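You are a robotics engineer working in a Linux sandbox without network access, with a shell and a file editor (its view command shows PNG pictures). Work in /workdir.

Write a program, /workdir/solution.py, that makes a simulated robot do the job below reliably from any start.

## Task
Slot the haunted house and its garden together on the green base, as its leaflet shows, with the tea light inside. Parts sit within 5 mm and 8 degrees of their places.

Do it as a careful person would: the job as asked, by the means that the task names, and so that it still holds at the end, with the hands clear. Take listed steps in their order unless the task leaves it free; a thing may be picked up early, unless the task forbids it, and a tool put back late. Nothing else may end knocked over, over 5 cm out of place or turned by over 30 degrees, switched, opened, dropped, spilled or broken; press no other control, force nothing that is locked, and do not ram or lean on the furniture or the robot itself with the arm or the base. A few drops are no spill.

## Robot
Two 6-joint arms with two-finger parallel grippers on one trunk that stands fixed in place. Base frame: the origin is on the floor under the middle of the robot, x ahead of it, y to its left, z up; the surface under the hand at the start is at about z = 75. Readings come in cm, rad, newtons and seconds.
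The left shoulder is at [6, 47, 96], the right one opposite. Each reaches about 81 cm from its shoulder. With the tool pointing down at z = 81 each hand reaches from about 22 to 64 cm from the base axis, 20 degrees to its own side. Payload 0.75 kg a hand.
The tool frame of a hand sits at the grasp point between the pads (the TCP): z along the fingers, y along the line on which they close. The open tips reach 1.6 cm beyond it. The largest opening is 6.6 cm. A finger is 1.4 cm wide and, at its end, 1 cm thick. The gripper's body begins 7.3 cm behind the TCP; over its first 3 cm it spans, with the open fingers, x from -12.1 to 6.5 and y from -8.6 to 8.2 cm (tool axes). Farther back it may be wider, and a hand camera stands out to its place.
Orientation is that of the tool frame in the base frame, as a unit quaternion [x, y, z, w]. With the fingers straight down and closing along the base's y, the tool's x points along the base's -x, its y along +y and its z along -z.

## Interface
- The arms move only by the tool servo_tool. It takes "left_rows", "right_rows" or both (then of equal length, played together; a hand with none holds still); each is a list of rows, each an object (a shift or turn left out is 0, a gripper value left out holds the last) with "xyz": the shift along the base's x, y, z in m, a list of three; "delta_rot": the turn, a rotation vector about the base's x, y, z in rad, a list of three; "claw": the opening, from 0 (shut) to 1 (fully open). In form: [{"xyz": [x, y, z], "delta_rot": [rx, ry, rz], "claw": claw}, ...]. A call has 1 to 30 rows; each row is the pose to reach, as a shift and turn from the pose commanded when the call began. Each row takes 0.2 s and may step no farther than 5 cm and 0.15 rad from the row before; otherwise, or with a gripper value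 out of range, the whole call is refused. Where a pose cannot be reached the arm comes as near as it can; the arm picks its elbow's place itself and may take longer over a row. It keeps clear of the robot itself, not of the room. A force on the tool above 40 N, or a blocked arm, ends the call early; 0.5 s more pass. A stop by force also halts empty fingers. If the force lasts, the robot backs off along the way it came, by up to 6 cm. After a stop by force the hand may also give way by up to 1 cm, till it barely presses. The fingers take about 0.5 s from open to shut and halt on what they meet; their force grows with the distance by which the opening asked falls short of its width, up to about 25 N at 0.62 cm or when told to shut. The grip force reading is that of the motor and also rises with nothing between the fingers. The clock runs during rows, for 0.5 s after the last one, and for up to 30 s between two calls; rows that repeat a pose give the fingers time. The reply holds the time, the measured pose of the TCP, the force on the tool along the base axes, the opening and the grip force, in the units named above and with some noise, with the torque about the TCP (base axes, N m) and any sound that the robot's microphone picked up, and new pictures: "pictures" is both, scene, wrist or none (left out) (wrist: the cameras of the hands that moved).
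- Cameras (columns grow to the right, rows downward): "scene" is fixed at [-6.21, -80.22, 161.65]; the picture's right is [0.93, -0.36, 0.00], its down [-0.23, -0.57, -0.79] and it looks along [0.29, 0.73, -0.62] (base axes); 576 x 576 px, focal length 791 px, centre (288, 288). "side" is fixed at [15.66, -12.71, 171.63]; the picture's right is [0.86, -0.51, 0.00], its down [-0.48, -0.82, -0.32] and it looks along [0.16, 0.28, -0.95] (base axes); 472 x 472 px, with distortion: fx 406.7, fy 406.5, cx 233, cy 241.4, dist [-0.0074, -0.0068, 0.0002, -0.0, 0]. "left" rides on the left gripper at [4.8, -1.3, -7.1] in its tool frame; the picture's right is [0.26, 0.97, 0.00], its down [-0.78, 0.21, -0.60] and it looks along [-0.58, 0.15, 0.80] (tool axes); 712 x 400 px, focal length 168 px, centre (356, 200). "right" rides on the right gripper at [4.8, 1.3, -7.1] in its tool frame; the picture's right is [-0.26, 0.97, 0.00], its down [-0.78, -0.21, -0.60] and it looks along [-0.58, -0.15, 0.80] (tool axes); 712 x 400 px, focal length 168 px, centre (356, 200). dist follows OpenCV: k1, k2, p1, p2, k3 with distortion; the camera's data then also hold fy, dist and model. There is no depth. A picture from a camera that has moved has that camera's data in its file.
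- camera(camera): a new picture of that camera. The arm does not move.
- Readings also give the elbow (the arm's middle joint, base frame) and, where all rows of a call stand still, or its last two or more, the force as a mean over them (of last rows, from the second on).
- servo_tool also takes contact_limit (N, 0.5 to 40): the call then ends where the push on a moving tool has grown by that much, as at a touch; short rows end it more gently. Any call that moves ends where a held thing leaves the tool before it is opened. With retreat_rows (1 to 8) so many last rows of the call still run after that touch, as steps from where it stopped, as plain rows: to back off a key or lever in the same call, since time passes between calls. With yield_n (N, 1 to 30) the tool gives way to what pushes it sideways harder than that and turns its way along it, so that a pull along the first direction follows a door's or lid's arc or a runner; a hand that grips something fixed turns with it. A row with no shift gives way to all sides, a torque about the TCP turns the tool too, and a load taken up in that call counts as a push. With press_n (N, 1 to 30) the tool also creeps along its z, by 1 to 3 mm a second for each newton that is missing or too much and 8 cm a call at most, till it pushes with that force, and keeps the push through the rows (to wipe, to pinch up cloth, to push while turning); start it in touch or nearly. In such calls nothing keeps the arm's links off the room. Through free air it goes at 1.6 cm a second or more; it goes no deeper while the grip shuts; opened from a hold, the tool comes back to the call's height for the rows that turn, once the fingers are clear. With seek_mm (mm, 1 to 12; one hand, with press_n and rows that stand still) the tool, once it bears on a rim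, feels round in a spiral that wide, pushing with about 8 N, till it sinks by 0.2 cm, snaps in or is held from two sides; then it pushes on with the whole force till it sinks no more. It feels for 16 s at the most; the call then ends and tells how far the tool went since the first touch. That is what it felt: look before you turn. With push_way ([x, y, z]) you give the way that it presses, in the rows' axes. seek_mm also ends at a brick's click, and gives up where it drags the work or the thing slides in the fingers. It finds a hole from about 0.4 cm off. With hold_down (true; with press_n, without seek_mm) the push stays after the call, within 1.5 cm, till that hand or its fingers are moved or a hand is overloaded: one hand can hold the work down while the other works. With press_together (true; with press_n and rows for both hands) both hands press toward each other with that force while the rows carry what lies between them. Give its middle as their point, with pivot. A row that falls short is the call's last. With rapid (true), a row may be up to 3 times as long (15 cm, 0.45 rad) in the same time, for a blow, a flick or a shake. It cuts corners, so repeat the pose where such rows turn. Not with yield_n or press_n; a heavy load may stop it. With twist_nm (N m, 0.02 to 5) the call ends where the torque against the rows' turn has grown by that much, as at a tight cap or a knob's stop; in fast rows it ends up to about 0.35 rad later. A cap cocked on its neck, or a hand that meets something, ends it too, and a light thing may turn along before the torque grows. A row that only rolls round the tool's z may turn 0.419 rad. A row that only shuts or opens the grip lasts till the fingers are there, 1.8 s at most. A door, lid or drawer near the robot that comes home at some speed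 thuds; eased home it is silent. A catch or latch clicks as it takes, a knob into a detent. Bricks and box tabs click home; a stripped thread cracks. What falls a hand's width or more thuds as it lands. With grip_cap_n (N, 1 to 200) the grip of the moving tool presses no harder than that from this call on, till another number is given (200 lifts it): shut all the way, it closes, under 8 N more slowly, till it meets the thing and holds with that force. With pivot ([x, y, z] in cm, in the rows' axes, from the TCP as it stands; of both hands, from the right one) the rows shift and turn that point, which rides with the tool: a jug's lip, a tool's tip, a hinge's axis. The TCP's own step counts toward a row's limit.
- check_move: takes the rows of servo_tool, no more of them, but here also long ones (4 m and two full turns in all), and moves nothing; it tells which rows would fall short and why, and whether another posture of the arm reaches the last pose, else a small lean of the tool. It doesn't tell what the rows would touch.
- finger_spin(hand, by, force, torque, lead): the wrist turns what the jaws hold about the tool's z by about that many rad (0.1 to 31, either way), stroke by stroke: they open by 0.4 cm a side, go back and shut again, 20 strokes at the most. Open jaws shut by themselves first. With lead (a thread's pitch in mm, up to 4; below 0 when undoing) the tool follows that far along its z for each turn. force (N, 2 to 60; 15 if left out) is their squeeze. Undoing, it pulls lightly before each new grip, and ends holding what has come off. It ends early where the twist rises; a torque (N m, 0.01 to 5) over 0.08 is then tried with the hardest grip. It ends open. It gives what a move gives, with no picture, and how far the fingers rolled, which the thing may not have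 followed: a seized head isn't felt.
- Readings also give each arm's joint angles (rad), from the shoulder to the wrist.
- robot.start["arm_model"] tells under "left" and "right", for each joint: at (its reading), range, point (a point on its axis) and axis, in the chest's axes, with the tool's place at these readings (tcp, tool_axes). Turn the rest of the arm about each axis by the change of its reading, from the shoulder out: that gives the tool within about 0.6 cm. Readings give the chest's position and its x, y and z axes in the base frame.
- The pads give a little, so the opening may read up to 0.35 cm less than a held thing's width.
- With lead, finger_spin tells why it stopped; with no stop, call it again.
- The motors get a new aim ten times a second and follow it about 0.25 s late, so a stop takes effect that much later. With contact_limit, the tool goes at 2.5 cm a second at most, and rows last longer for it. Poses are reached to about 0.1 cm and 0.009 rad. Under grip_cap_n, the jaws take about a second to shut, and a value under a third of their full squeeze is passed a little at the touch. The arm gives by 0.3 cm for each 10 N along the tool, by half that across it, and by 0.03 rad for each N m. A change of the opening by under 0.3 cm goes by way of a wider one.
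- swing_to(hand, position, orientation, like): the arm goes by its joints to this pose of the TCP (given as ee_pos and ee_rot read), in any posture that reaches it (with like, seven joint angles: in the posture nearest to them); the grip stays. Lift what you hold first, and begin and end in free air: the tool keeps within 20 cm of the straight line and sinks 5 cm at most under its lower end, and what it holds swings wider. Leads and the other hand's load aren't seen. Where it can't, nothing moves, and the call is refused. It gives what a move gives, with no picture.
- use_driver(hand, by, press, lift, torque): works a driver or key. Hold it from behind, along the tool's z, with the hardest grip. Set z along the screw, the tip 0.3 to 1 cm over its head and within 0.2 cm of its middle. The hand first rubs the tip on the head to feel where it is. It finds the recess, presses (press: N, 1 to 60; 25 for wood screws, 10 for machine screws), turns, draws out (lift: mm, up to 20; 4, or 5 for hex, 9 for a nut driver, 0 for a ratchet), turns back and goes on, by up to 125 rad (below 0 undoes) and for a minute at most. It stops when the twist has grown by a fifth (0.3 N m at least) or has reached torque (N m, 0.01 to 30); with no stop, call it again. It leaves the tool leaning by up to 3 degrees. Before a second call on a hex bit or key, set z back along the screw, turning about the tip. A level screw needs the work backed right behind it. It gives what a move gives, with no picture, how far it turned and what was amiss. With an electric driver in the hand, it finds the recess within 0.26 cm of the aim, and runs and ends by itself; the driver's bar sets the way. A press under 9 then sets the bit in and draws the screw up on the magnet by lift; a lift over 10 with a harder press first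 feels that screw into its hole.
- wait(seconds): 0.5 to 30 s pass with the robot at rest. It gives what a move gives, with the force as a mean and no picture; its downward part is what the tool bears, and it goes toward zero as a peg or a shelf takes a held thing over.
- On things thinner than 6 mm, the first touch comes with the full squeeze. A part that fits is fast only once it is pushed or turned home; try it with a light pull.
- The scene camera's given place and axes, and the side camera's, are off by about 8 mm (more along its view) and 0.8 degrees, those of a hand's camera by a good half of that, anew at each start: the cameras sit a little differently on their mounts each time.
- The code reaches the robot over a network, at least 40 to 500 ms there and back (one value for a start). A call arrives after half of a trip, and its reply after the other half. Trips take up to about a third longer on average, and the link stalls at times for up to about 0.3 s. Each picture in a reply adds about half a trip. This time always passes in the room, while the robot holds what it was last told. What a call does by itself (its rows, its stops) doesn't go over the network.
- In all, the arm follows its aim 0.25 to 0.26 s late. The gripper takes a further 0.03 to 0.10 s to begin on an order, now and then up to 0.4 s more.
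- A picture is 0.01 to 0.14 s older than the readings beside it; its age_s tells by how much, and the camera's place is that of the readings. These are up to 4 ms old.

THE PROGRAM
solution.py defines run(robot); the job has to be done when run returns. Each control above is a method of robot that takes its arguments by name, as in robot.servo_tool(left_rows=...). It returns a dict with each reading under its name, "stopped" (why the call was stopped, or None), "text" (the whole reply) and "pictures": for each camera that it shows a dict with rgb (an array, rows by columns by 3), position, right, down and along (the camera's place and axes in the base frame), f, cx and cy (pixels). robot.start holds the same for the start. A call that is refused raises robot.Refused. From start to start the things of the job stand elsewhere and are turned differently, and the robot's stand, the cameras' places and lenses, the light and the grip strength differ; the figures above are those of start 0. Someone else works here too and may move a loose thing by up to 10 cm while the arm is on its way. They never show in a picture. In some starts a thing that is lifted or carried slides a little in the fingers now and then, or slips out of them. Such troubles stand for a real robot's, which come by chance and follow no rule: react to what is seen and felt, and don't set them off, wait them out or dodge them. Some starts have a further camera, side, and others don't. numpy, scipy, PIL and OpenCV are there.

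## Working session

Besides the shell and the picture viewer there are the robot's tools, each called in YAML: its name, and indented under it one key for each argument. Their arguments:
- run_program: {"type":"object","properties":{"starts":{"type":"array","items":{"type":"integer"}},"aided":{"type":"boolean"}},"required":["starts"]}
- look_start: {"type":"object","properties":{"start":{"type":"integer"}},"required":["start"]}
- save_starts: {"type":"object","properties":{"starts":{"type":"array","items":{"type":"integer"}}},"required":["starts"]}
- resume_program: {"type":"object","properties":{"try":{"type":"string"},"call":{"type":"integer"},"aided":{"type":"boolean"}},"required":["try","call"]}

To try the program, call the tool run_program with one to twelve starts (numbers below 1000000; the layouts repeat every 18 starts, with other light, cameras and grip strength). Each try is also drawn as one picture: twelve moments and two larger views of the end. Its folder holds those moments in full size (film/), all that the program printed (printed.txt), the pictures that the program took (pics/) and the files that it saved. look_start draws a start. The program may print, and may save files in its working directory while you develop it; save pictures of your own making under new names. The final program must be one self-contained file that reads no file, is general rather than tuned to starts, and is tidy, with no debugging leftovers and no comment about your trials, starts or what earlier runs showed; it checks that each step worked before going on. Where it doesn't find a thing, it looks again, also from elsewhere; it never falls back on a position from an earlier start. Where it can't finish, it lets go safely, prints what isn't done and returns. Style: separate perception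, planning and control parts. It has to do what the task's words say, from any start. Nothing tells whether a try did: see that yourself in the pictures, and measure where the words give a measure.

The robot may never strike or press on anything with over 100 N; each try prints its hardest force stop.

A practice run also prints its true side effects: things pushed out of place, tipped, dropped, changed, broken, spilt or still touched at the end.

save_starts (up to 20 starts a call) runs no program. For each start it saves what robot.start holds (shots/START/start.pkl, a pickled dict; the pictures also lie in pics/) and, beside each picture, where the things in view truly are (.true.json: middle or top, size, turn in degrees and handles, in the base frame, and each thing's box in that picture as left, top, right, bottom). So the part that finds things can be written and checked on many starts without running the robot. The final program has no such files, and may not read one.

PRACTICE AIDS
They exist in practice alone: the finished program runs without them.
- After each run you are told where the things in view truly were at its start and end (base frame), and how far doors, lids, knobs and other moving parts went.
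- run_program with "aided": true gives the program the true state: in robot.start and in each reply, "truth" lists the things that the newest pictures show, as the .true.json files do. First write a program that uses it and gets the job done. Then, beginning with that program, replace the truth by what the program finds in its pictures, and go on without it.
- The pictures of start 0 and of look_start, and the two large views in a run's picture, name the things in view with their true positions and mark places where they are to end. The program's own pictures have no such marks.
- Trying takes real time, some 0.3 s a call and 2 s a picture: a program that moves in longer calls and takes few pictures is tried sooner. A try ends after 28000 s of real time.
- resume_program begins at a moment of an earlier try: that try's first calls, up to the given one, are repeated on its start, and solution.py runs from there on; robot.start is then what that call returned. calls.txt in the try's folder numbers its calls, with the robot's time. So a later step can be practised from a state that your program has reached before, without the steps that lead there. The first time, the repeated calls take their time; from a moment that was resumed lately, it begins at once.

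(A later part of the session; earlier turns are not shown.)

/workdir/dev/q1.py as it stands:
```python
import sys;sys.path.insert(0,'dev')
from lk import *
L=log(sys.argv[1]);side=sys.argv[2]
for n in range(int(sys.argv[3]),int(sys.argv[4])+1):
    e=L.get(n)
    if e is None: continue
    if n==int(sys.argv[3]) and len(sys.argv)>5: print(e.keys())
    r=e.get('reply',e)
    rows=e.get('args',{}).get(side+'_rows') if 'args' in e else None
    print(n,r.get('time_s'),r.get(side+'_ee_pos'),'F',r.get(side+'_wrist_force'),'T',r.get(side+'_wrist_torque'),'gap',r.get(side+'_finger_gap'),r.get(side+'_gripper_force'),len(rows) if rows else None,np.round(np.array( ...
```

```bash
cd /workdir; cat dev/src/m2*.py
```

```text
# ==================================================================================================
# Perception
# ==================================================================================================

JOINT_OFFSET = np.radians([0.6, 0.6, 0.6, 1.6, 1.6, 4.5])
JOINT_DRIFT = 0.0015
MOUNT_ERROR = spread((0.3, 0.3, 0.6), 0.4)
IN_SLOT = spread((0.02, 0.05, 0.04), (0.5, 1.2, 0.5))
SEATED = spread(0.06, 0.8)
JOSTLED = spread((0.03, 0.1, 0.02), (0.3, 1.5, 0.3))
NEAR = 0.4


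def eye(side):
    return side + " eye"


def tone(rgb, black=12):
    """Log brightness and two log colour ratios; differences near the black level count little."""
    logs = np.log(np.maximum(rgb, 0) + black)
    return np.stack([logs.mean(-1), logs[..., 0] - logs[..., 1], logs[..., 2] - logs[..., 1]], -1)


def shaded(materials, rise):
    """The colours of materials on faces whose normals have this upward part."""
    return COLOURS[materials] * (0.62 + 0.38 * np.maximum(rise, -0.2))[..., None]


def lens_of(picture):
    return (float(picture["f"]), np.array([picture["cx"], picture["cy"]]) - 0.5,
            np.array(picture["rgb"].shape[1::-1]))


def blur_of(rgb):
    """The width in pixels of a sharp edge in this picture, as the search for edges will see it."""
    fine, coarse = (np.hypot(*np.gradient(cv2.GaussianBlur(rgb.mean(2), (0, 0), width))) for width in (0.6, 2))
    ridges = (coarse > np.percentile(coarse, 97)) & (fine >= 0.9 * cv2.dilate(fine, np.ones((3, 3))))
    ratio = np.percentile(fine[ridges] / coarse[ridges], 30)
    return float(np.clip(np.sqrt((4 - 0.6 ** 2) / max(ratio ** 2 - 1, 1)), 0.7, 1.4))


class View:
    """The picture of one hand's camera, or a planned one, with the readings that belong to it."""

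    def __init__(self, world, side, picture=None):
        self.side, self.joints, self.gaps = side, dict(world.joints), dict(world.gaps)
        self.focal, self.middle, self.size = world.lens[side]
        self.rgb = None if picture is None else world.balanced(side, picture["rgb"].astype(np.float32))
        self.blur = 1.0 if picture is None else blur_of(self.rgb)

    def project(self, points):
        return points[..., :2] / np.maximum(points[..., 2:], NEAR) * self.focal + self.middle

    def holds(self, pixels, margin=0):
        return ((pixels >= margin) & (pixels <= self.size - 1 - margin)).all(-1)

    def sample(self, pixels):
        pixels = pixels.astype(np.float32)
        return cv2.remap(self.rgb, pixels[..., 0], pixels[..., 1], cv2.INTER_LINEAR,
                         borderMode=cv2.BORDER_REPLICATE)


class World:
    """A Kalman filter over the poses of all things, the arms' joint errors and the camera mounts.

    Each thing has a pose in its parent: the table (None), another thing or a hand.
    """

    def __init__(self, start):
        chest = np.round(start["chest position"])
        self.chains = {side: Chain(start["arm_model"][side], chest) for side in SIDES}
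        self.lens = {side: lens_of(start["pictures"][side]) for side in SIDES}
        self.joints, self.gaps, self.seen_at = {}, {}, {}
        self.parent, self.local, self.gain = {}, {}, {}
        self.offset = {side: np.zeros(6) for side in SIDES}
        self.drift = {side: np.zeros(6) for side in SIDES}
        names = [*SIDES, *(side + " drift" for side in SIDES), *map(eye, SIDES), *SHAPES]
        self.index = {name: slice(6 * k, 6 * k + 6) for k, name in enumerate(names)}
        self.cov = np.zeros((6 * len(names), 6 * len(names)))
        for side in SIDES:
            self.loosen(side, JOINT_OFFSET)
            self.loosen(side + " drift", np.full(6, JOINT_DRIFT))
            self.put(eye(side), side, CAMERA_MOUNT[side], MOUNT_ERROR)
        self.read(start)

    def copy(self):
        twin = copy.copy(self)
        for name in ("parent", "local", "index", "offset", "drift", "cov", "joints", "gaps"):
            setattr(twin, name, getattr(self, name).copy())
        return twin

    def adopt(self, twin):
        self.__dict__.update(twin.__dict__)

    def read(self, reply):
        for side in SIDES:
            self.joints[side] = np.array(reply[side + "_joint angles"])[Chain.JOINTS]
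            self.gaps[side] = reply[side + "_finger_gap"]

    def balanced(self, side, rgb):
        """A picture with its camera's exposure and cast taken out, as judged by the base's green."""
        pixels = rgb[::3, ::3].reshape(-1, 3)
        red, green, blue = pixels.T
        lawn = pixels[(green > 70) & (green > 1.06 * red) & (green > 1.45 * blue) & (green < 2.4 * blue)]
        if len(lawn) > 400:
            gain = COLOURS[GREEN] / np.median(lawn, axis=0)
            self.gain[side] = 0.6 * self.gain.get(side, gain) + 0.4 * gain
        return rgb * self.gain.get(side, np.float32(1))

    def things(self):
        return [name for name in SHAPES if name in self.local]

    def held(self, side):
        return next((name for name in self.things() if self.parent[name] == side), None)

    def supposing(self, side, joints):
        """A copy of the world in which an arm has truly got to these joints."""
        twin = self.copy()
        twin.joints[side] = joints - self.error(side)
        return twin

    def put(self, name, parent, local, doubt, about=np.eye(4)):
        """Sets a pose afresh, with deviations along the axes of the frame `about` in the thing."""
        self.parent[name], self.local[name] = parent, local
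        self.cov[self.index[name], :] = self.cov[:, self.index[name]] = 0
        self.loosen(name, doubt, about)

    def loosen(self, name, doubt, about=np.eye(4)):
        carry = adjoint(about)
        self.cov[self.index[name], self.index[name]] += carry @ np.diag(doubt ** 2) @ carry.T

    def attach(self, name, parent):
        """Gives a thing another parent and leaves it where it is."""
        rows, span = self.relative_rows(name, parent), self.index[name]
        self.parent[name], self.local[name] = parent, self.within(name, parent)
        self.cov[span, :] = rows @ self.cov
        self.cov[:, span] = self.cov @ rows.T

    def swap(self, first, second):
        """Exchanges the names of two things that are alike."""
        for table in (self.parent, self.local, self.index):
            table[first], table[second] = table[second], table[first]

    def centre(self, name):
        return apply(self.frame(name), SHAPES[name].centre)

    def forget(self, name):
        self.local.pop(name, None)
        self.parent.pop(name, None)

    def age(self):
        """Lets the part of the joint errors that depends on posture fade with the arms' travel."""
        for side in SIDES:
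            travel = np.abs(self.joints[side] - self.seen_at.get(side, self.joints[side]))
            keep = np.exp(-travel.max() / 0.4) * np.where(travel > 0, 0.93, 0.99)
            rows = self.index[side + " drift"]
            self.drift[side] = self.drift[side] * keep
            self.cov[rows, :] *= keep[:, None]
            self.cov[:, rows] *= keep
            self.loosen(side + " drift", JOINT_DRIFT * np.sqrt(1 - keep ** 2))
            self.seen_at[side] = self.joints[side]

    def error(self, side):
        """What has to be added to an arm's joint readings."""
        return self.offset[side] + self.drift[side]

    def true_joints(self, side, view=None):
        return (view or self).joints[side] + self.error(side)

    def frame(self, name, view=None):
        """The pose in the base frame, now or at the time of a view."""
        if name is None:
            return np.eye(4)
        if name in SIDES:
            return self.chains[name].forward(self.true_joints(name, view))
        return self.frame(self.parent[name], view) @ self.local[name]

    def within(self, name, other, view=None):
        return inverse(self.frame(other, view)) @ self.frame(name, view)

    def _twist_rows(self, name, view):
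        rows = np.zeros((6, len(self.cov)))
        while name is not None and name not in SIDES:
            rows[:, self.index[name]] = adjoint(self.frame(name, view))
            name = self.parent[name]
        if name is not None:
            twists = self.chains[name].twists(self.true_joints(name, view))
            rows[:, self.index[name]] = rows[:, self.index[name + " drift"]] = twists
        return rows

    def relative_rows(self, name, other, view=None):
        """How the state moves a thing, in its own frame, as seen from another."""
        rows = self._twist_rows(name, view) - self._twist_rows(other, view)
        return adjoint(inverse(self.frame(name, view))) @ rows

    def nudge(self, change):
        for side in SIDES:
            self.offset[side] = self.offset[side] + change[self.index[side]]
            self.drift[side] = self.drift[side] + change[self.index[side + " drift"]]
        for name in self.local:
            self.local[name] = self.local[name] @ from_twist(change[self.index[name]])

    def absorb(self, rows, twist, information):
        """Takes in a fitted relative twist, which already honours the prior, and its information."""
        gain = self.cov @ rows.T
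        prior = rows @ gain + 1e-12 * np.eye(6)
        self.nudge(gain @ np.linalg.solve(prior, twist))
        self.cov = self.cov - gain @ np.linalg.solve(np.eye(6) + information @ prior, information) @ gain.T
        self.cov = (self.cov + self.cov.T) / 2

    def solids(self, name, view=None):
        """The solids of a thing or of a hand's fingers, with their poses in its frame."""
        if name in SIDES:
            return finger_solids((view or self).gaps[name])
        return [(solid, np.eye(4)) for solid in SHAPES[name].solids]

    def scene(self, view):
        """All that the camera of a view may see, as (name, solid, pose in the base frame)."""
        items = [(None, STAND, np.eye(4))]
        for name in [*self.things(), *SIDES]:
            frame = self.frame(name, view)
            items += [(name, solid, frame @ local) for solid, local in self.solids(name, view)]
        for side in SIDES:
            if side != view.side:
                frame = self.frame(side, view)
                items += [(side, solid, frame) for solid in (*PALM, CAMERA_HOUSING[side])]
                items.append((side, FOREARM, self.chains[side].forearm(self.true_joints(side, view))))
        return items


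def clipped(loop):
    """The part of a polygon, in a camera's frame, that lies in front of the camera."""
    kept = []
    for start, end in zip(np.roll(loop, 1, 0), loop):
        if (start[2] > NEAR) != (end[2] > NEAR):
            kept.append(start + (end - start) * (NEAR - start[2]) / (end[2] - start[2]))
        if end[2] > NEAR:
            kept.append(end)
    return np.array(kept)


def render(view, camera, items, pixels, fineness=3):
    """For each pixel: the index of the item that shows there (or -1), its material, rise and depth."""
    item_at, material = np.full(len(pixels), -1), np.full(len(pixels), OPEN)
    rise, depth = np.ones(len(pixels)), np.full(len(pixels), np.inf)
    rays = np.c_[(pixels - view.middle) / view.focal, np.ones(len(pixels))]
    to_camera = inverse(camera)
    for index, (_, solid, frame) in enumerate(items):
        relative = to_camera @ frame
        corners = apply(relative, solid.corners)
        if corners[:, 2].max() <= NEAR:
            continue
        whole, flat = corners[:, 2].min() > NEAR, view.project(corners)
        chosen = np.arange(len(pixels))
        if whole:
            (left, top), (right, bottom) = flat.min(0), flat.max(0)
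            chosen = np.flatnonzero((pixels[:, 0] >= left) & (pixels[:, 0] <= right) &
                                    (pixels[:, 1] >= top) & (pixels[:, 1] <= bottom))
        if not len(chosen):
            continue
        origin = pixels[chosen].min(0) - 1
        cells = np.round((pixels[chosen] - origin) * fineness).astype(int)
        canvas = np.zeros(cells.max(0)[::-1] + 2, np.uint8)
        lens = inverse(relative)[:3, 3]
        height = solid.normal @ lens - solid.offset
        order = np.lexsort((-np.linalg.norm(solid.centre - lens, axis=1) * (solid.layer == SIDE_LAYER),
                            solid.layer))
        for face in order[height[order] > 0]:
            span = slice(solid.first[face], solid.first[face + 1])
            loop = flat[span] if whole else clipped(corners[span])
            if len(loop):
                loop = loop if whole else view.project(loop)
                cv2.fillPoly(canvas, [np.round((loop - origin) * fineness * 8).astype(np.int32)],
                             int(face) + 1, shift=3)
        faces = canvas[cells[:, 1], cells[:, 0]].astype(int) - 1
        chosen, faces = chosen[faces >= 0], faces[faces >= 0]
        slope = -((solid.normal @ relative[:3, :3].T)[faces] * rays[chosen]).sum(1)
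        distance = np.clip(height[faces] / np.maximum(slope, 1e-6), corners[:, 2].min(), corners[:, 2].max())
        nearer = distance < depth[chosen]
        chosen, faces = chosen[nearer], faces[nearer]
        depth[chosen], item_at[chosen], material[chosen] = distance[nearer], index, solid.material[faces]
        rise[chosen] = (solid.normal @ frame[2, :3])[faces]
    return item_at, material, rise, depth


@dataclass
class Edges:
    """Points on the visible edges of one thing, and the colours expected on their two sides."""

    pixel: np.ndarray
    normal: np.ndarray
    rows: np.ndarray
    weight: np.ndarray
    colour: np.ndarray
    known: np.ndarray


PROBES = np.array([-3.4, -2.6, -1.85, -1.1, -0.4, 0.4, 1.1, 1.85, 2.6, 3.4])
BORDERS = (PROBES[1:] + PROBES[:-1]) / 2
INSIDE = len(PROBES) // 2 - 1


def blurred_edges(colour, blur):
    """From the colours at the probes: where an edge shows through the blur, its contrast, and the
    shares that the probes have in the colours to its two sides."""
    offsets, steps = np.linspace(-1, 1, 21), np.diff(colour, axis=1)
    slope = np.exp(-0.5 * ((offsets[:, None] - BORDERS) / blur) ** 2) @ steps
    peak = np.linalg.norm(slope, axis=2).argmax(1)
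    steepest = slope[np.arange(len(peak)), peak]
    contrast = np.linalg.norm(steepest, axis=1)
    contrast *= (abs(offsets[peak]) < 0.95) & ((steepest * steps[:, INSIDE]).sum(1) > 0.45 * contrast ** 2)
    flanks = offsets[peak, None, None] + [[-1.5], [1.5]]
    return offsets[peak], contrast, np.diff(ndtr((np.r_[-99, BORDERS, 99] - flanks) / blur))


def visible_edges(world, view, name):
    """Where the model expects clear edges of a thing; `rows` tells how its twist shifts each."""
    items, camera = world.scene(view), world.frame(eye(view.side), view)
    to_camera, pieces = inverse(camera), []
    for index, (owner, solid, frame) in enumerate(items):
        if owner == name and solid.material[0] != HIDDEN:
            relative = to_camera @ frame
            facing = solid.normal @ inverse(relative)[:3, 3] > solid.offset
            chosen = facing[solid.edge_face] & (solid.material[solid.edge_face] != OPEN)
            pieces.append(np.c_[apply(relative, solid.edge_point[chosen]),
< truncated lines 328-430 >
...ing.amount * sighting.share for sighting in sightings) / (amount + 1e-9))


def track(world, view, name):
    """Fits a thing's edges to a view; where they fit, the world learns from it."""
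    rows = world.relative_rows(name, eye(view.side), view)
    prior = rows @ world.cov @ rows.T + 1e-12 * np.eye(6)
    gain = world.cov @ rows.T @ np.linalg.inv(prior)
    twist, trial, sighting = np.zeros(6), world, Sighting()
    for attempt in range(5):
        edges = visible_edges(trial, view, name)
        if edges.weight.sum() < 4:
            return Sighting(edges.weight.sum())
        doubt = np.percentile(np.sqrt(((edges.rows @ prior) * edges.rows).sum(1)), 80)
        reach = int(np.clip(2.5 * doubt / (1 + attempt) + 2, 3, 22))
        places, fits = edge_candidates(view, edges, reach)
        explore = int(min(25 * doubt, 120)) if doubt > 0.8 and attempt < 2 else 0
        fitted, information, match, _ = fit_twist(
            edges, places + (edges.rows @ twist)[:, None], fits, prior, twist, explore)
        shift, twist = np.abs(edges.rows @ (fitted - twist)).mean(), fitted
        sighting = Sighting(edges.weight.sum(), match @ edges.weight / edges.weight.sum())
        if shift < 0.45:
            break
        trial = world.copy()
        trial.nudge(gain @ twist)
    if sighting:
        world.absorb(rows, twist, information @ np.linalg.inv(np.eye(6) + MODEL_ERROR @ information))
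    return sighting


def track_best(world, views, name, trials, enough):
    """Fits a thing in each (handicap, world) of `trials` till it fits well enough, and adopts the best."""
    results = []
    for handicap, trial in trials:
        sightings = [track(trial, view, name) for view in views]
        results.append((any(sightings), pooled(sightings).share - handicap, trial, sightings))
        if any(sightings) and pooled(sightings).share > enough:
            break
    seen, _, trial, sightings = max(results, key=lambda result: result[:2])
    if seen:
        world.adopt(trial)
    return sightings


def fit_mount(world, views):
    """Finds how a hand's camera sits, from views of its fingers at several gaps. Returns whether it did."""
    side, trials = views[0].side, []
    for shift in itertools.product((0, -0.45, 0.45), (0, -0.45, 0.45), (0, -0.8, 0.8, -1.6, 1.6)):
        trial = world.copy()
        trial.put(eye(side), side, CAMERA_MOUNT[side] @ pose(*shift), MOUNT_ERROR)
        trials.append((0.0, trial))
    return pooled(track_best(world, views, side, trials, 0.82)).clear


def track_base(world, views):
    """Fits the base, which is loose and may have been pushed a little."""
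    pushed = world.copy()
    pushed.loosen("base", spread((0.5, 0.5, 0.01), (0.02, 0.02, 1.5)))
    return track_best(world, views, "base", ((0.0, world.copy()), (0.08, pushed)), 0.72)


def pinch_frame(world, name):
    """The tool's axes at the finger tips, in the frame of a held part."""
    return inverse(world.local[name]) @ pose(*TIP)


def measure_grip(world, views, name):
    """Finds how a part sits in the fingers, where it may have slid or turned. Returns whether it was seen."""
    pinch, trials = pinch_frame(world, name), []
    across = 2.0 if SHAPES[name].round or edgewise(name, pinch) else 0.3
    for turn, slack in ((0, 1), (0, 3), (-20, 3), (20, 3), (-40, 3), (40, 3)):
        trial = world.copy()
        trial.local[name] = pose(*TIP, pitch=turn) @ pose(*-TIP) @ world.local[name]
        trial.loosen(name, slack * spread((0.2, 0.01, 0.2), (across, 3, across)), pinch)
        trials.append((0.04 * (slack - 1), trial))
    return any(track_best(world, views, name, trials, CLEAR))


BOARDS = ("base", "wall rack", "garden rack")
BENCH = np.array([(17.0, -40.0), (72.0, 52.0)])
COLOUR_SPREAD = np.array([0.34, 0.11, 0.12])


def ground(world, spots):
    """The height of the table, or of the board on it, at these places."""
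    spots = np.c_[np.atleast_2d(spots)[:, :2], np.zeros(len(np.atleast_2d(spots)))]
    height = np.full(len(spots), TABLE_Z)
    for name in BOARDS:
        if name in world.local:
            local = apply(inverse(world.frame(name)), spots)[:, :2]
            height[(np.abs(local) < SHAPES[name].corners.max(0)[:2]).all(1)] = TABLE_Z + BOARD
    return height


def bedded(world, shape, frame):
    """The pose to which a shape settles from about this one, where it may lie across a board's edge."""
    for _ in range(2):
        points = apply(frame, shape.points[::2])
        middle = points.mean(0)
        rise, along_x, along_y = linprog(
            [1, 0, 0], -np.c_[np.ones(len(points)), (points - middle)[:, :2]], points[:, 2] - ground(world, points),
            bounds=[(None, None), (-0.3, 0.3), (-0.3, 0.3)]).x
        frame = from_twist([*middle + rise * UP, along_y, -along_x, 0]) @ moved(frame, -middle)
    return frame


class Evidence:
    """How much better than by chance, or by the known things, a material explains each pixel."""

    def __init__(self, world, view):
        self.view, self.maps = view, {}
        self.camera = world.frame(eye(view.side), view)
        self.tones = tone(cv2.GaussianBlur(view.rgb, (0, 0), 0.7))
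        cells = np.clip((self.tones - [2.4, -1.6, -1.6]) / COLOUR_SPREAD, 0, 31.9).astype(int)
        counts = np.bincount((cells @ [1024, 32, 1]).ravel(), minlength=32 ** 3).reshape(32, 32, 32)
        density = gaussian_filter(counts / counts.sum(), 0.8)[tuple(np.moveaxis(cells, -1, 0))]
        pixels = np.stack(np.meshgrid(*(np.arange(0, size, 2) + 0.5 for size in view.size)), -1)
        _, material, rise, depth = (
            found.reshape(pixels.shape[:2]).repeat(2, 0).repeat(2, 1)
            for found in render(view, self.camera, world.scene(view), pixels.reshape(-1, 2), 1))
        self.depth = cv2.erode(depth.astype(np.float32), np.ones((3, 3)))
        expected, explained = tone(shaded(material, rise)), 0
        for shift in ((0, 0), (3, 0), (-3, 0), (0, 3), (0, -3)):
            known = np.roll(material != OPEN, shift, (0, 1))
            explained = np.maximum(explained, known * self._density(np.roll(expected, shift, (0, 1))))
        self.chance = density + explained + 2e-4 + 0.01 * (material == PAPER)

    def _density(self, expected):
        return np.exp(-0.5 * (((self.tones - expected) / COLOUR_SPREAD) ** 2).sum(-1)) / 15.7

    def map(self, material, rise):
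        if (material, rise) not in self.maps:
            density = self._density(tone(shaded(material, np.array(rise))))
            self.maps[material, rise] = np.log(0.2 + np.minimum(0.8 * density / self.chance, 12))
        return self.maps[material, rise]

    def weigh(self, skin, rest, shifts, floor=-np.inf):
        """The evidence for a surface in this pose at each of these shifts, and its visible area."""
        points, normals = apply(rest, skin[:, :3]), skin[:, 3:6] @ rest[:3, :3].T
        result = np.zeros((2, len(shifts)))
        looks = np.where(normals[:, 2] > -0.8, 3 * skin[:, 6] + np.round(2 * np.maximum(normals[:, 2], 0)), -1)
        for look in np.unique(looks[looks >= 0]).astype(int):
            chosen = looks == look
            rays = (points[chosen] + (shifts - self.camera[:3, 3])[:, None]).astype(np.float32)
            seen = rays @ self.camera[:3, :3].astype(np.float32)
            pixels = self.view.project(seen)
            column, row = np.moveaxis(np.clip(pixels + 0.5, 0, self.view.size - 1).astype(int), -1, 0)
            weight = np.maximum(-(unit(rays) * normals[chosen]).sum(2), 0) * skin[chosen, 7]
            weight *= self.view.holds(pixels) & (seen[..., 2] > 2) & (seen[..., 2] < self.depth[row, column] + 0.8)
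            evidence = np.maximum(self.map(look // 3, look % 3 / 2)[row, column], floor)
            result += (weight * evidence).sum(1), weight.sum(1)
        return result

    def of(self, world, name, skin):
        """The evidence for a thing where another world has it, and its visible area."""
        self.camera = world.frame(eye(self.view.side), self.view)
        return self.weigh(skin, world.frame(name), np.zeros((1, 3)))[:, 0]


def contents(world, name):
    """The parts that stand in a board, or that come in it, with their places."""
    if name in world.local:
        return {part: world.local[part] for part in world.things() if world.parent[part] == name}
    return {plate: place for plate, (rack, place) in RACKED.items() if rack == name}


def full_skin(name, riders):
    """The surface of a thing together with that of its contents."""
    skins = [SHAPES[name].skin]
    for part, place in riders.items():
        skin = SHAPES[part].skin[::4]
        skins.append(np.c_[apply(place, skin[:, :3]), skin[:, 3:6] @ place[:3, :3].T, skin[:, 6], 12 * skin[:, 7]])
    return np.concatenate(skins)


def thinned(skin, count):
    return skin[np.random.default_rng(0).permutation(len(skin))[:count]]


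def likely_poses(world, evidences, name, skin, bounds, decoys, most=5):
    """The poses on the bench, within these bounds, in which a thing best explains the colours."""
    shape, found = SHAPES[name], []
    pitch = np.clip(shape.radius / 12, 0.3, 1.0)
    spots = np.stack(np.meshgrid(*(np.arange(low, high, pitch) for low, high in bounds.T)), -1).reshape(-1, 2)
    spots = np.c_[spots, np.full(len(spots), TABLE_Z) if name in BOARDS else ground(world, spots)]
    rough = sum(evidence.weigh(thinned(skin, 50), resting(shape, shape.rests[0], yaw), spots[::2], 0)[0]
                for evidence in evidences for yaw in ((0,) if shape.round else (0, 90)))
    near = np.zeros(len(spots), bool)
    for decoy in decoys:
        rough[np.linalg.norm((spots[::2] - decoy)[:, :2], axis=1) < 3] = -1
    for _ in range(4):
        distance = np.linalg.norm(spots - spots[::2][rough.argmax()], axis=1)
        near |= distance < 0.25 * shape.radius + 1.5 * pitch
        rough[distance[::2] < 0.5 * shape.radius + 1] = -1
    skin = thinned(skin, 220)
    for tip in shape.rests:
        for yaw in np.arange(0, 360 if tip or not shape.round else 1, 20 if shape.round else 8):
            rest = resting(shape, tip, yaw)
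            total = sum(evidence.weigh(skin, rest, spots[near])[0] for evidence in evidences)
            found += [(total[k], moved(rest, spots[near][k])) for k in np.argsort(-total)[:8]]
    if shape.kind in ("plate", "roof"):
        around = np.array(list(itertools.product(np.arange(-1.5, 1.6, 0.5), np.arange(-1.5, 1.6, 0.5), [0])))
        for _, frame in sorted(found, key=lambda entry: -entry[0])[:120:3]:
            if np.ptp(ground(world, apply(frame, shape.corners))):
                frame = bedded(world, shape, frame)
                total = sum(evidence.weigh(skin, frame, around)[0] for evidence in evidences)
                found.append((total.max(), bedded(world, shape, moved(frame, around[total.argmax()]))))
    kept = []
    for total, frame in sorted(found, key=lambda entry: -entry[0]):
        if len(kept) < most and total > 0 and all(
                mismatch(shape, frame, other) > 0.4 * shape.radius for other in kept):
            kept.append(frame)
    return kept


def mismatch(shape, first, second):
    """How far two poses of a shape are apart at most, apart from its symmetry."""
    points = shape.corners * [0, 0, 1] if shape.round else shape.corners
    return min(np.linalg.norm(apply(first @ pose(yaw=yaw), points) - apply(second, points), axis=1).max()
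               for yaw in ((0,) if shape.kind == "fixture" else (0, 180)))


def lay(world, name, frame, shift=0.3, turn=5.0):
    """Enters a thing as lying at about this pose."""
    shape = SHAPES[name]
    centre = pose(*apply(frame, shape.centre))
    steady = shape.kind not in ("pumpkin", "plate") and angle_between(frame[:3, 2], UP) < 1.5
    wobble = 0.08 if steady else 4.0 if shape.round else 2.5
    doubt = spread((shift, shift, 0.02 + 0.03 * wobble), (wobble, wobble, turn))
    world.put(name, None, frame, doubt, inverse(frame) @ centre)


def overlaps(world, name, decoys):
    """Whether a thing lies where another of its kind does, or a decoy."""
    twins = [world.centre(thing) for thing in world.things() if thing != name and SHAPES[thing] is SHAPES[name]]
    return any(np.linalg.norm(spot - world.centre(name)) < 2 for spot in [*twins, *decoys])


def rolled(world, name):
    """All the poses in which a round thing may lie at its spot, which its outline hardly tells apart."""
    shape, centre = SHAPES[name], world.centre(name)
    spot = np.r_[centre[:2], ground(world, centre)]
    return [moved(resting(shape, tip, yaw), spot) for tip in shape.rests for yaw in range(0, 360 if tip else 1, 24)]


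@dataclass
class Fit:
    """A world with a thing entered in it, the share of its edges that show and what its colours say."""

    world: World
    share: float
    colour: float


def find(world, views, name, around=None, guesses=(), least=0.45, decoys=()):
    """Searches views for a thing and enters it if it is there.

    It is sought lying on the bench, near `around` or anywhere, and at each (parent, pose) of `guesses`,
    but not at the spots of `decoys`. The `least` share of its edges has to show, and more where its
    colours speak less for it.
    """
    def fitted(candidates):
        for parent, local in candidates:
            trial = blank.copy()
            if parent is None:
                lay(trial, name, local, np.clip(shape.radius / 16, 0.3, 1.0), 12 if shape.round else 4)
            else:
                trial.put(name, parent, local, spread(0.25, 3))
            for part, place in riders.items():
                trial.put(part, name, place, IN_SLOT)
            sightings = [track(trial, view, name) for view in views]
            amount = pooled(sightings).amount
            matched = sum(sighting.amount * sighting.share for sighting in sightings if sighting)
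            total, area = sum(evidence.of(trial, name, skin) for evidence in evidences)
            needed = max(least, 0.68 - 0.5 * total / (area + 1e-9))
            if matched > max(needed * amount, 4 * shape.radius) and total > -0.4 * area:
                if not overlaps(trial, name, decoys):
                    yield Fit(trial, matched / amount, total + 0.4 * area)

    shape, riders, blank = SHAPES[name], contents(world, name), world.copy()
    for thing in (name, *riders):
        blank.forget(thing)
    bounds = BENCH if around is None else np.clip(around[:2] + [[-13], [13]], *BENCH)
    skin, evidences = full_skin(name, riders), [Evidence(blank, view) for view in views]
    lying = [(None, frame) for frame in likely_poses(blank, evidences, name, skin, bounds, decoys)]
    best = max(fitted([*guesses, *lying]), key=lambda fit: fit.colour * fit.share ** 2, default=None)
    if best and shape.kind == "pumpkin" and best.world.parent[name] is None:
        others = fitted((None, frame) for frame in rolled(best.world, name))
        best = max([best, *others], key=lambda fit: fit.share + 0.04 * (fit is best))
    if best:
        world.adopt(best.world)
    return best is not None
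```

```bash
cd /workdir; cat dev/lk.py | head -70; python3 dev/lk.py 048.121 371,373,376,380,385,397 2 both 1 2>&1 | tail -5
```

```text
import sys;sys.path.insert(0,'dev')
import eng
from eng import *
model=pickle.load(open('/workdir/dev/model.pkl','rb'))
CH={a:Chain(model[a],np.array([0,0,96.])) for a in SIDES}
def rundir(r):
    a,_,b=str(r).partition('.');return glob.glob(f'/workdir/runs/{int(a):03d}_start{b or "*"}')[0]
def log(r): return {e['n']:e for e in pickle.load(open(rundir(r)+'/log.pkl','rb'))}
def looks(r,want=None):
    with open(rundir(r)+'/looks.pkl','rb') as f:
        while True:
            try: L=pickle.load(f)
            except EOFError: return
            if want is None or L['n'] in want: yield L
def world_of(snap):
    w=World.__new__(World);w.__dict__.update({k:copy.copy(v) for k,v in snap.items()});w.chains=CH;return w
def views_of(L,w):
    g=dict(w.gain);out=[]
    for s,png in L['views']:
        v=View(w,s);v.rgb=cv2.imdecode(png,1).astype(np.float32)*g.get(s,np.float32(1));v.blur=blur_of(v.rgb);out.append(v)
    return out
def rel(T): return f"{T[:3,3]} {np.degrees(to_twist(T)[3:])}"
def crop_at(w,v,name,hw=110,hh=75):
    c=v.project(apply(inverse(w.frame(eye(v.side),v))@w.frame(name,v),SHAPES[name].centre))
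    x=int(np.clip(c[0],hw,712-hw));y=int(np.clip(c[1],hh,400-hh));return (x-hw,y-hh,x+hw,y+hh)
if __name__=='__main__':
    # lk.py run n,n,n cols mode(full|crop|raw|both) [scale]
    ims=[];lab=[];mode=sys.argv[4];sc=int(sys.argv[5]) if len(sys.argv)>5 else (1 if mode=='full' else 3)
    want=sys.argv[2].split(',')
    for L in looks(sys.argv[1],[int(x.rstrip('lr')) for x in want]):
        w=world_of(L['after'])
        for v in views_of(L,w):
            if not (str(L['n']) in want or f"{L['n']}{v.side[0]}" in want): continue
            f=L['focus'] if L['focus'] in w.local else 'base'
            c=None if mode=='full' else crop_at(w,v,f,330//sc,225//sc)
            if mode in('raw','both'): ims.append(overlay(w,v,[],sc,c));lab.append(f"{L['n']}{v.side[0]}")
            if mode!='raw': ims.append(overlay(w,v,w.things()+[v.side],sc,c));lab.append(f"{L['n']}{v.side[0]}")
    cv2.imwrite('/workdir/dev/a.png',mont(ims,int(sys.argv[3]),1,lab))
```

View /workdir/dev/a.png

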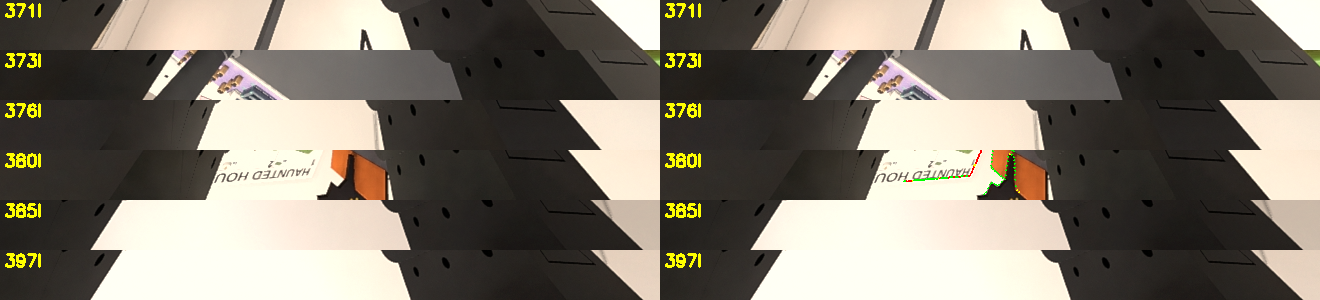

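```bash
cd /workdir; python3 dev/lk.py 048.121 371,373,376,380,385,397 2 full 1 2>&1 | tail -5; cat dev/v3.py
```

```text
import sys;sys.path.insert(0,'dev')
from lk import *
name=sys.argv[3];ims=[];lab=[]
for L in looks(sys.argv[1],[int(x) for x in sys.argv[2].split(',')]):
    w=world_of(L['after'])
    for v in views_of(L,w):
        if name not in w.local: w.put(name,'base',pose(-7.4,-7.8,-1),spread(0.2,2))
        print(L['n'],L['seen'],rel(w.within(name,'base')))
        cr=crop_at(w,v,name,80,60);ims+=[overlay(w,v,[name,'base'],4,cr)];lab+=[str(L['n'])+v.side[0]]
cv2.imwrite('dev/a.png',mont(ims,3,1,lab))
```

View /workdir/dev/a.png

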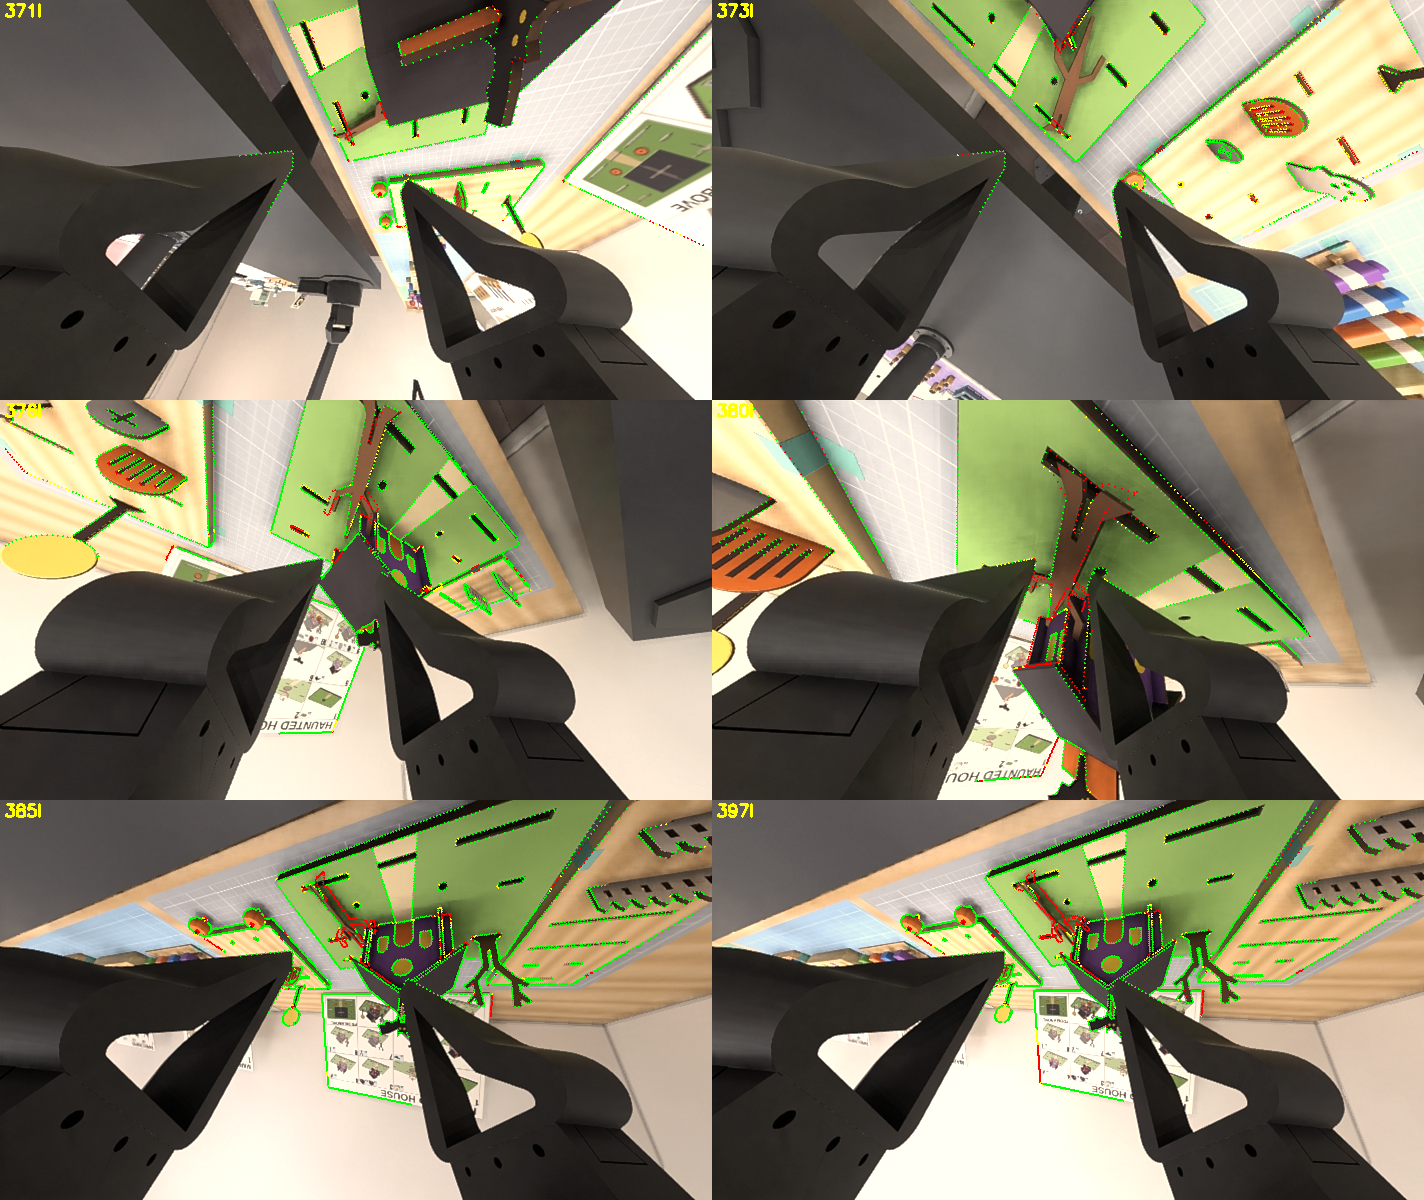

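```bash
cd /workdir; python3 dev/v3.py 048.121 373,376,380,385,393,397 "tall tree" 2>&1 | cut -c1-200 | tail -8; grep -n "forked tree" runs/048_start127/trace.txt | head; cat runs/048_start127/printed.txt | head -30
```

```text
373 [{'left': (80, 0.79), 'base': (321, 0.83), 'wall rack': (0, 0.0), 'garden rack': (421, 0.74), 'leaflet': (0, 0.0), 'rear wall': (0, 0.0), 'door wall': (16, 0.42), 'moon': (35, 0.82), 'forked tree'
376 [{'left': (39, 0.89), 'base': (408, 0.82), 'wall rack': (118, 0.8), 'garden rack': (270, 0.78), 'leaflet': (87, 0.8), 'rear wall': (8, 0.39), 'door wall': (71, 0.78), 'moon': (84, 0.82), 'forked t
380 [{'left': (55, 0.54), 'base': (543, 0.84), 'wall rack': (24, 0.9), 'garden rack': (169, 0.68), 'leaflet': (33, 0.5), 'rear wall': (20, 0.44), 'door wall': (56, 0.16), 'moon': (0, 0.0), 'forked tre
385 [{'left': (57, 0.86), 'base': (551, 0.83), 'wall rack': (447, 0.81), 'garden rack': (167, 0.81), 'leaflet': (98, 0.82), 'rear wall': (0, 0.0), 'door wall': (109, 0.74), 'moon': (36, 0.77), 'forked
393 [{'left': (79, 0.92), 'base': (163, 0.86), 'wall rack': (317, 0.81), 'garden rack': (0, 0.0), 'leaflet': (160, 0.87), 'rear wall': (0, 0.0), 'door wall': (0, 0.0), 'moon': (0, 0.0), 'forked tree':
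397 [{'left': (51, 0.85), 'base': (539, 0.83), 'wall rack': (447, 0.81), 'garden rack': (172, 0.79), 'leaflet': (88, 0.66), 'rear wall': (0, 0.0), 'door wall': (108, 0.77), 'moon': (36, 0.76), 'forked
259:[357 806s] ===== forked tree 
260:[357 806s] take forked tree right lean 18 pinch [0.   1.75 6.3 ] at [54.56 -9.03 76.44] tilt 0 -> base False
269:[370 829s] put forked tree right base False [-7.4 -7.8  0. ]
277:[378 853s]   enter -> forked tree e 1.0 aside [0. 0.] h 0.93 off [-0.04  0.07] F 1.1
278:[382 857s]   lower forked tree floor None force 8.0: 0.54(1) 0.25(2) -0.09(5) -0.10(11)
283:[387 868s] take forked tree left lean 9 pinch [0.  0.  3.4] at [34.61  4.64 76.37] tilt 0 -> base True
293:[400 896s] put forked tree left base True [ 4.3 10.  -0. ]
296:forked tree: it is not in the fingers
297:[401 902s] search ('forked tree', array([37.28,  7.53, 76.5 ]))
300:[405 911s]    find forked tree 2 False  6.6s
forked tree: it is not in the fingers
forked tree: it was not found
gravestone: it does not go in
gravestone: it does not go in
gravestone: it does not go in
gravestone: it does not go in
gravestone: it does not go in
gravestone: it has turned in the fingers
gravestone: no way was found to put it down
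gravestone: no way was found to put it down
gravestone: no way was found to put it down
gravestone: no way was found to put it down
gravestone: no way was found to put it down
gravestone: no way was found to put it down
Traceback (most recent call last):
  File "solution.py", line 2838, in run
    try: exec(open(_CFG['exp']).read(), globals() | dict(job=job, world=job.world, arms=job.arms, G=globals())) if _CFG.get('exp') else job.run()
  File "solution.py", line 2691, in run
    if NEEDS.get(name) in (None, *done) and self.fit(name):
  File "solution.py", line 2831, in fit
    pickle.dump(dict(world=_snap(job.world), aim=job.arms.aim, play=job.arms.play, extra={k: v for k, v in job.__dict__.items() if k not in ('world', 'arms', 'v
_pickle.PicklingError: Can't pickle <class '<run_path>.Place'>: import of module '<run_path>' failed
```

View /workdir/dev/a.png

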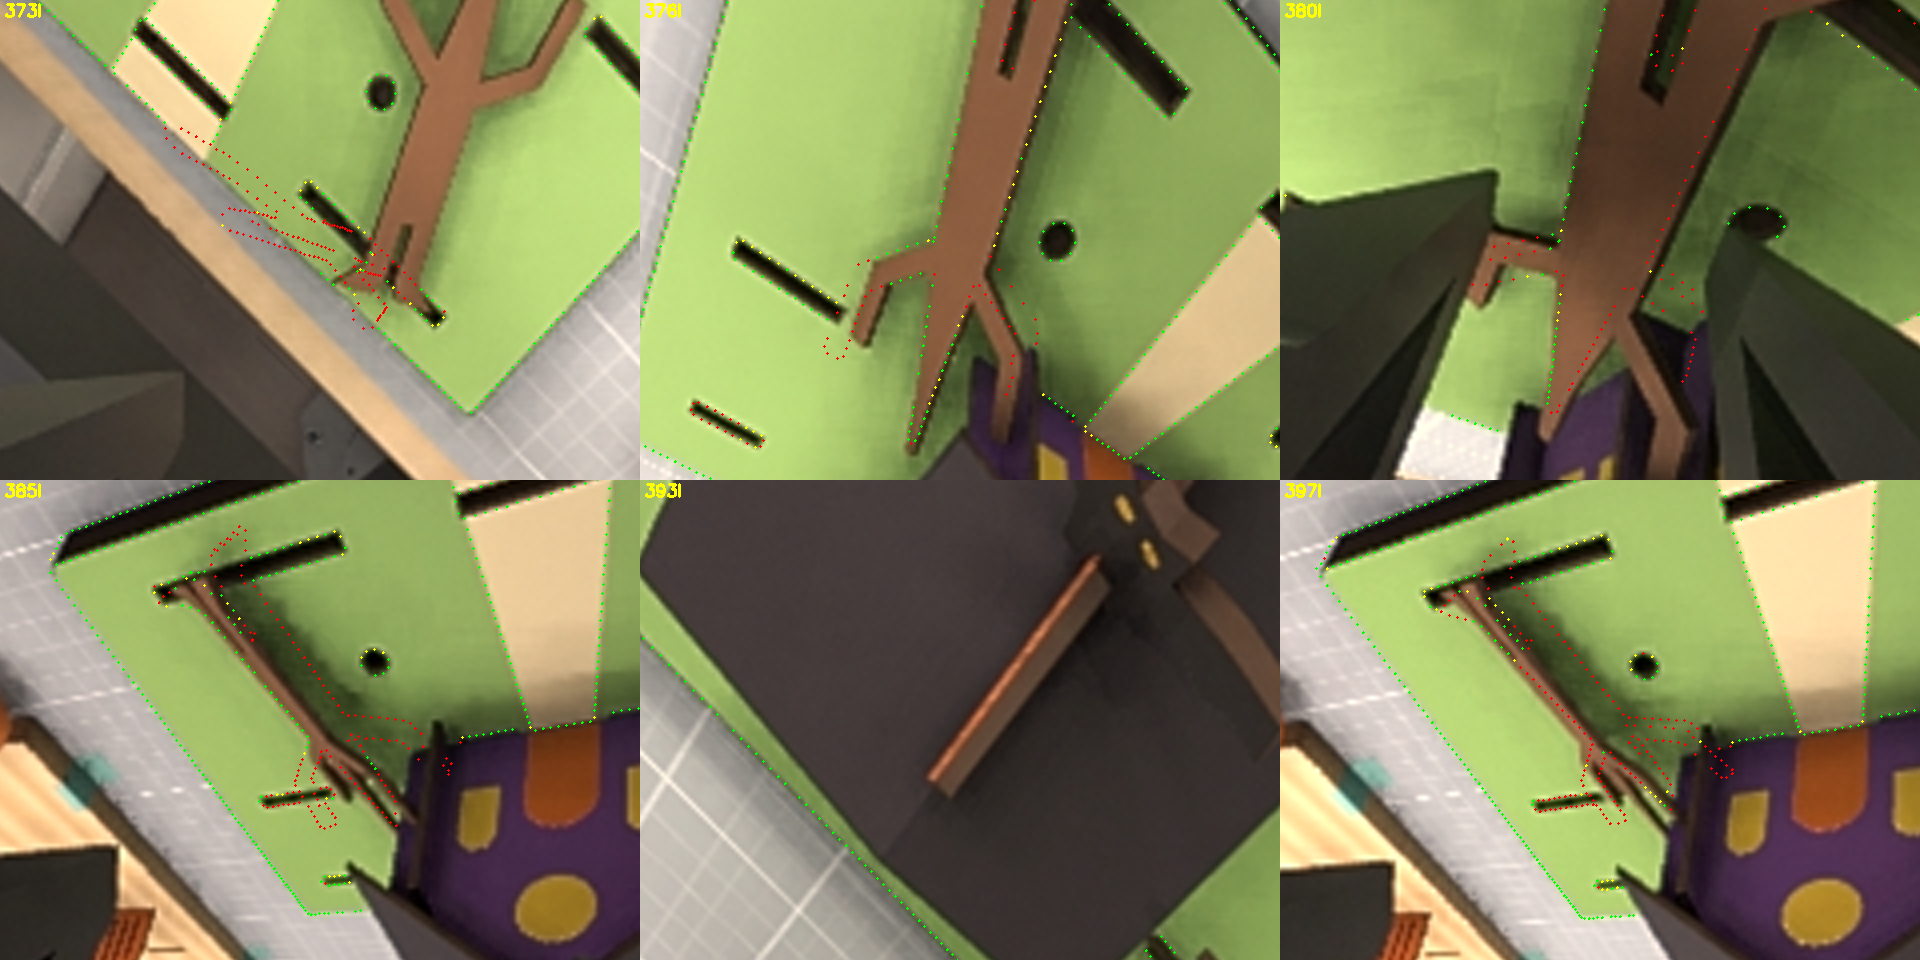

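```bash
cd /workdir; sed -n 259,303p runs/048_start127/trace.txt | cut -c1-220; grep -n "===== grave" runs/048_start127/trace.txt; python3 dev/q1.py 048.127 left 396 402 2>&1 | cut -c1-250 | tail -12
```

```text
[357 806s] ===== forked tree 
[357 806s] take forked tree right lean 18 pinch [0.   1.75 6.3 ] at [54.56 -9.03 76.44] tilt 0 -> base False
[359 813s]    look r: base (225, 0.77) F (66, 0.9)  in base [ 13.93 -19.24  -0.02] [ 0.01 -0.05  6.86] 
[361 817s]     settle 2 calls -> 0.3 [ 0.12  0.04 -0.  ] [-0.5  -0.1   0.11]
[362 820s]     line True asked [-0.02 -0.11 -4.14] got [-0.1  -0.01 -3.9 ] force [1.3, 0.0, 1.5] gap 1.95
[363 821s]     settle 1 calls -> 0.6 [-0.04 -0.07 -0.08] [-0.48 -0.28 -0.23]
[364 822s]   grip -> 0.38 gap 0.33 force 0.6
[366 824s]   grip -> 0.00 gap 0.27 force 30.9
[368 827s]     line True asked [0.  0.  1.6] got [-0.02  0.06  1.44] force [1.0, 0.3, -3.2] gap 0.27
[370 829s]    look r: base (238, 0.82) F (43, 0.89)  in base [ 13.98 -19.07   4.64] [0.52 0.06 6.2 ] tip [-0.01 -1.86  6.2 ] lean 17 True 
[370 829s] put forked tree right base False [-7.4 -7.8  0. ]
[370 829s] park left
[374 845s]    look l: base (395, 0.76) F (67, 0.81) | r: base (377, 0.87) F (41, 0.88)  in base [-7.37 -8.04  4.  ] [-1.05 -0.83  0.41] tip [-0.01 -1.88  6.19] lean 18 True 
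[376 850s]     settle 2 calls -> 0.7 [-0.04  0.05  0.06] [-0.23 -0.47  0.28]
[377 851s]    look r: base (396, 0.86) F (41, 0.86)  in base [-7.29 -7.72  1.37] [ 0.27  0.14 -0.12] tip [-0.01 -1.91  6.24] lean 18 True 
[377 851s]     settle 0 calls -> 0.7 [-0.03  0.07  0.14] [ 0.19 -0.37  0.12]
[378 853s]     dip True asked 0.47 got [-0.06 -0.1  -0.43] force [-1.2, -1.9, 1.1]
[378 853s]     settle 0 calls -> 0.4 [-0.06  0.03 -0.  ] [ 0.1  -0.31  0.14]
[378 853s]   enter -> forked tree e 1.0 aside [0. 0.] h 0.93 off [-0.04  0.07] F 1.1
[382 857s]   lower forked tree floor None force 8.0: 0.54(1) 0.25(2) -0.09(5) -0.10(11)
[383 859s]    look l: base (391, 0.77) F (54, 0.7) | r: base (418, 0.86) F (27, 0.84)  in base [-7.38 -7.71 -0.09] [-0.01  0.59 -0.15] tip [-0.01 -1.86  6.21] lean 18 True 
[383 859s]   sits -> True h -0.09 [0.14 0.61] [ 0.02  0.09 -0.09]
[385 864s]   grip -> 1.10 gap 1.08 force 0.1
[387 868s]    look l: base (390, 0.78) F (68, 0.77) | r: base (335, 0.85) F (32, 0.84)  in base [-7.36 -7.69 -0.08] [-0.17 -0.03 -0.1 ] 
[387 868s] take forked tree left lean 9 pinch [0.  0.  3.4] at [34.61  4.64 76.37] tilt 0 -> base True
[387 868s] park right
[390 880s]    look l: base (253, 0.73) F (43, 0.71)  in base [-7.38 -7.69 -0.06] [-0.13 -0.06  0.11] 
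[392 884s]     settle 2 calls -> 0.5 [-0.04 -0.04  0.15] [-0.14  0.17  0.08]
[393 888s]     line True asked [-0.05 -0.01 -7.16] got [-0.06  0.12 -7.  ] force [1.1, -1.0, 1.1] gap 1.93
[393 888s]     settle 0 calls -> 0.9 [-0.14  0.01  0.14] [ 0.24  0.59 -0.05]
[394 889s]   grip -> 0.38 gap 0.45 force 0.2
[396 891s]   grip -> 0.00 gap 0.28 force 31.2
[398 894s]     line True asked [0.  0.  1.6] got [0.07 0.   1.31] force [0.1, 0.9, -2.7] gap 0.28
[400 896s]    look l: base (280, 0.78) F (85, 0.64)  in base [-7.41 -7.62  4.47] [ 0.23  0.22 -1.36] tip [0.02 0.14 3.43] lean 9 True 
[400 896s] put forked tree left base True [ 4.3 10.  -0. ]
[401 902s]    STOP stopped in row 12 (left hand): the held thing left the tool; the commanded pose is now the measured one
[401 902s]    TEXT heard: thud, thud, thud
forked tree: it is not in the fingers
[401 902s] search ('forked tree', array([37.28,  7.53, 76.5 ]))
[403 906s]    look l: base (539, 0.79) 
[405 911s]    look l: base (499, 0.79) 
[405 911s]    find forked tree 2 False  6.6s
[407 921s]    look l: base (483, 0.79) [('l', 'second side wall', (43, 0.3))]
[409 926s]    look l: base (362, 0.74) 
[409 926s]    find forked tree 2 False  5.8s
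351:[469 1162s] ===== gravestone 
396 891.0 [33.93, 3.49, 81.19] F [-2.8, 3.2, -0.6] T [-0.03, -0.06, 0.0] gap 0.28 31.2 2 [0 0 0] 
397 892.0 [33.93, 3.52, 81.21] F [-2.7, 3.5, 0.2] T [-0.07, -0.03, -0.01] gap 0.28 30.5 1 [-0.04  0.11  0.01] 
398 893.5 [34.06, 3.41, 82.54] F [0.1, 0.9, -2.7] T [-0.06, -0.06, 0.01] gap 0.28 30.6 4 [ 0.11 -0.28  2.44] 
399 895.1 [34.01, 3.56, 85.57] F [0.4, -0.5, -2.7] T [-0.04, -0.03, 0.04] gap 0.28 31.0 4 [-0.02  0.05  3.01] 
400 896.1 [33.97, 3.35, 85.74] F [1.4, -2.8, -1.7] T [0.04, -0.05, 0.07] gap 0.28 31.0 1 [0 0 0] 
401 902.0 [37.07, 6.22, 102.03] F [-5.5, 8.0, -3.0] T [-0.04, -0.04, 0.05] gap 0.0 24.4 21 [ 9.6  10.64 15.79] stopped in row 12 (left hand): the held thing left the tool; the comma
402 904.9 [36.36, 8.09, 92.6] F [3.8, -5.9, 0.1] T [0.04, -0.01, -0.05] gap 6.61 0.1 7 [-0.35  2.24 -8.88] 
```

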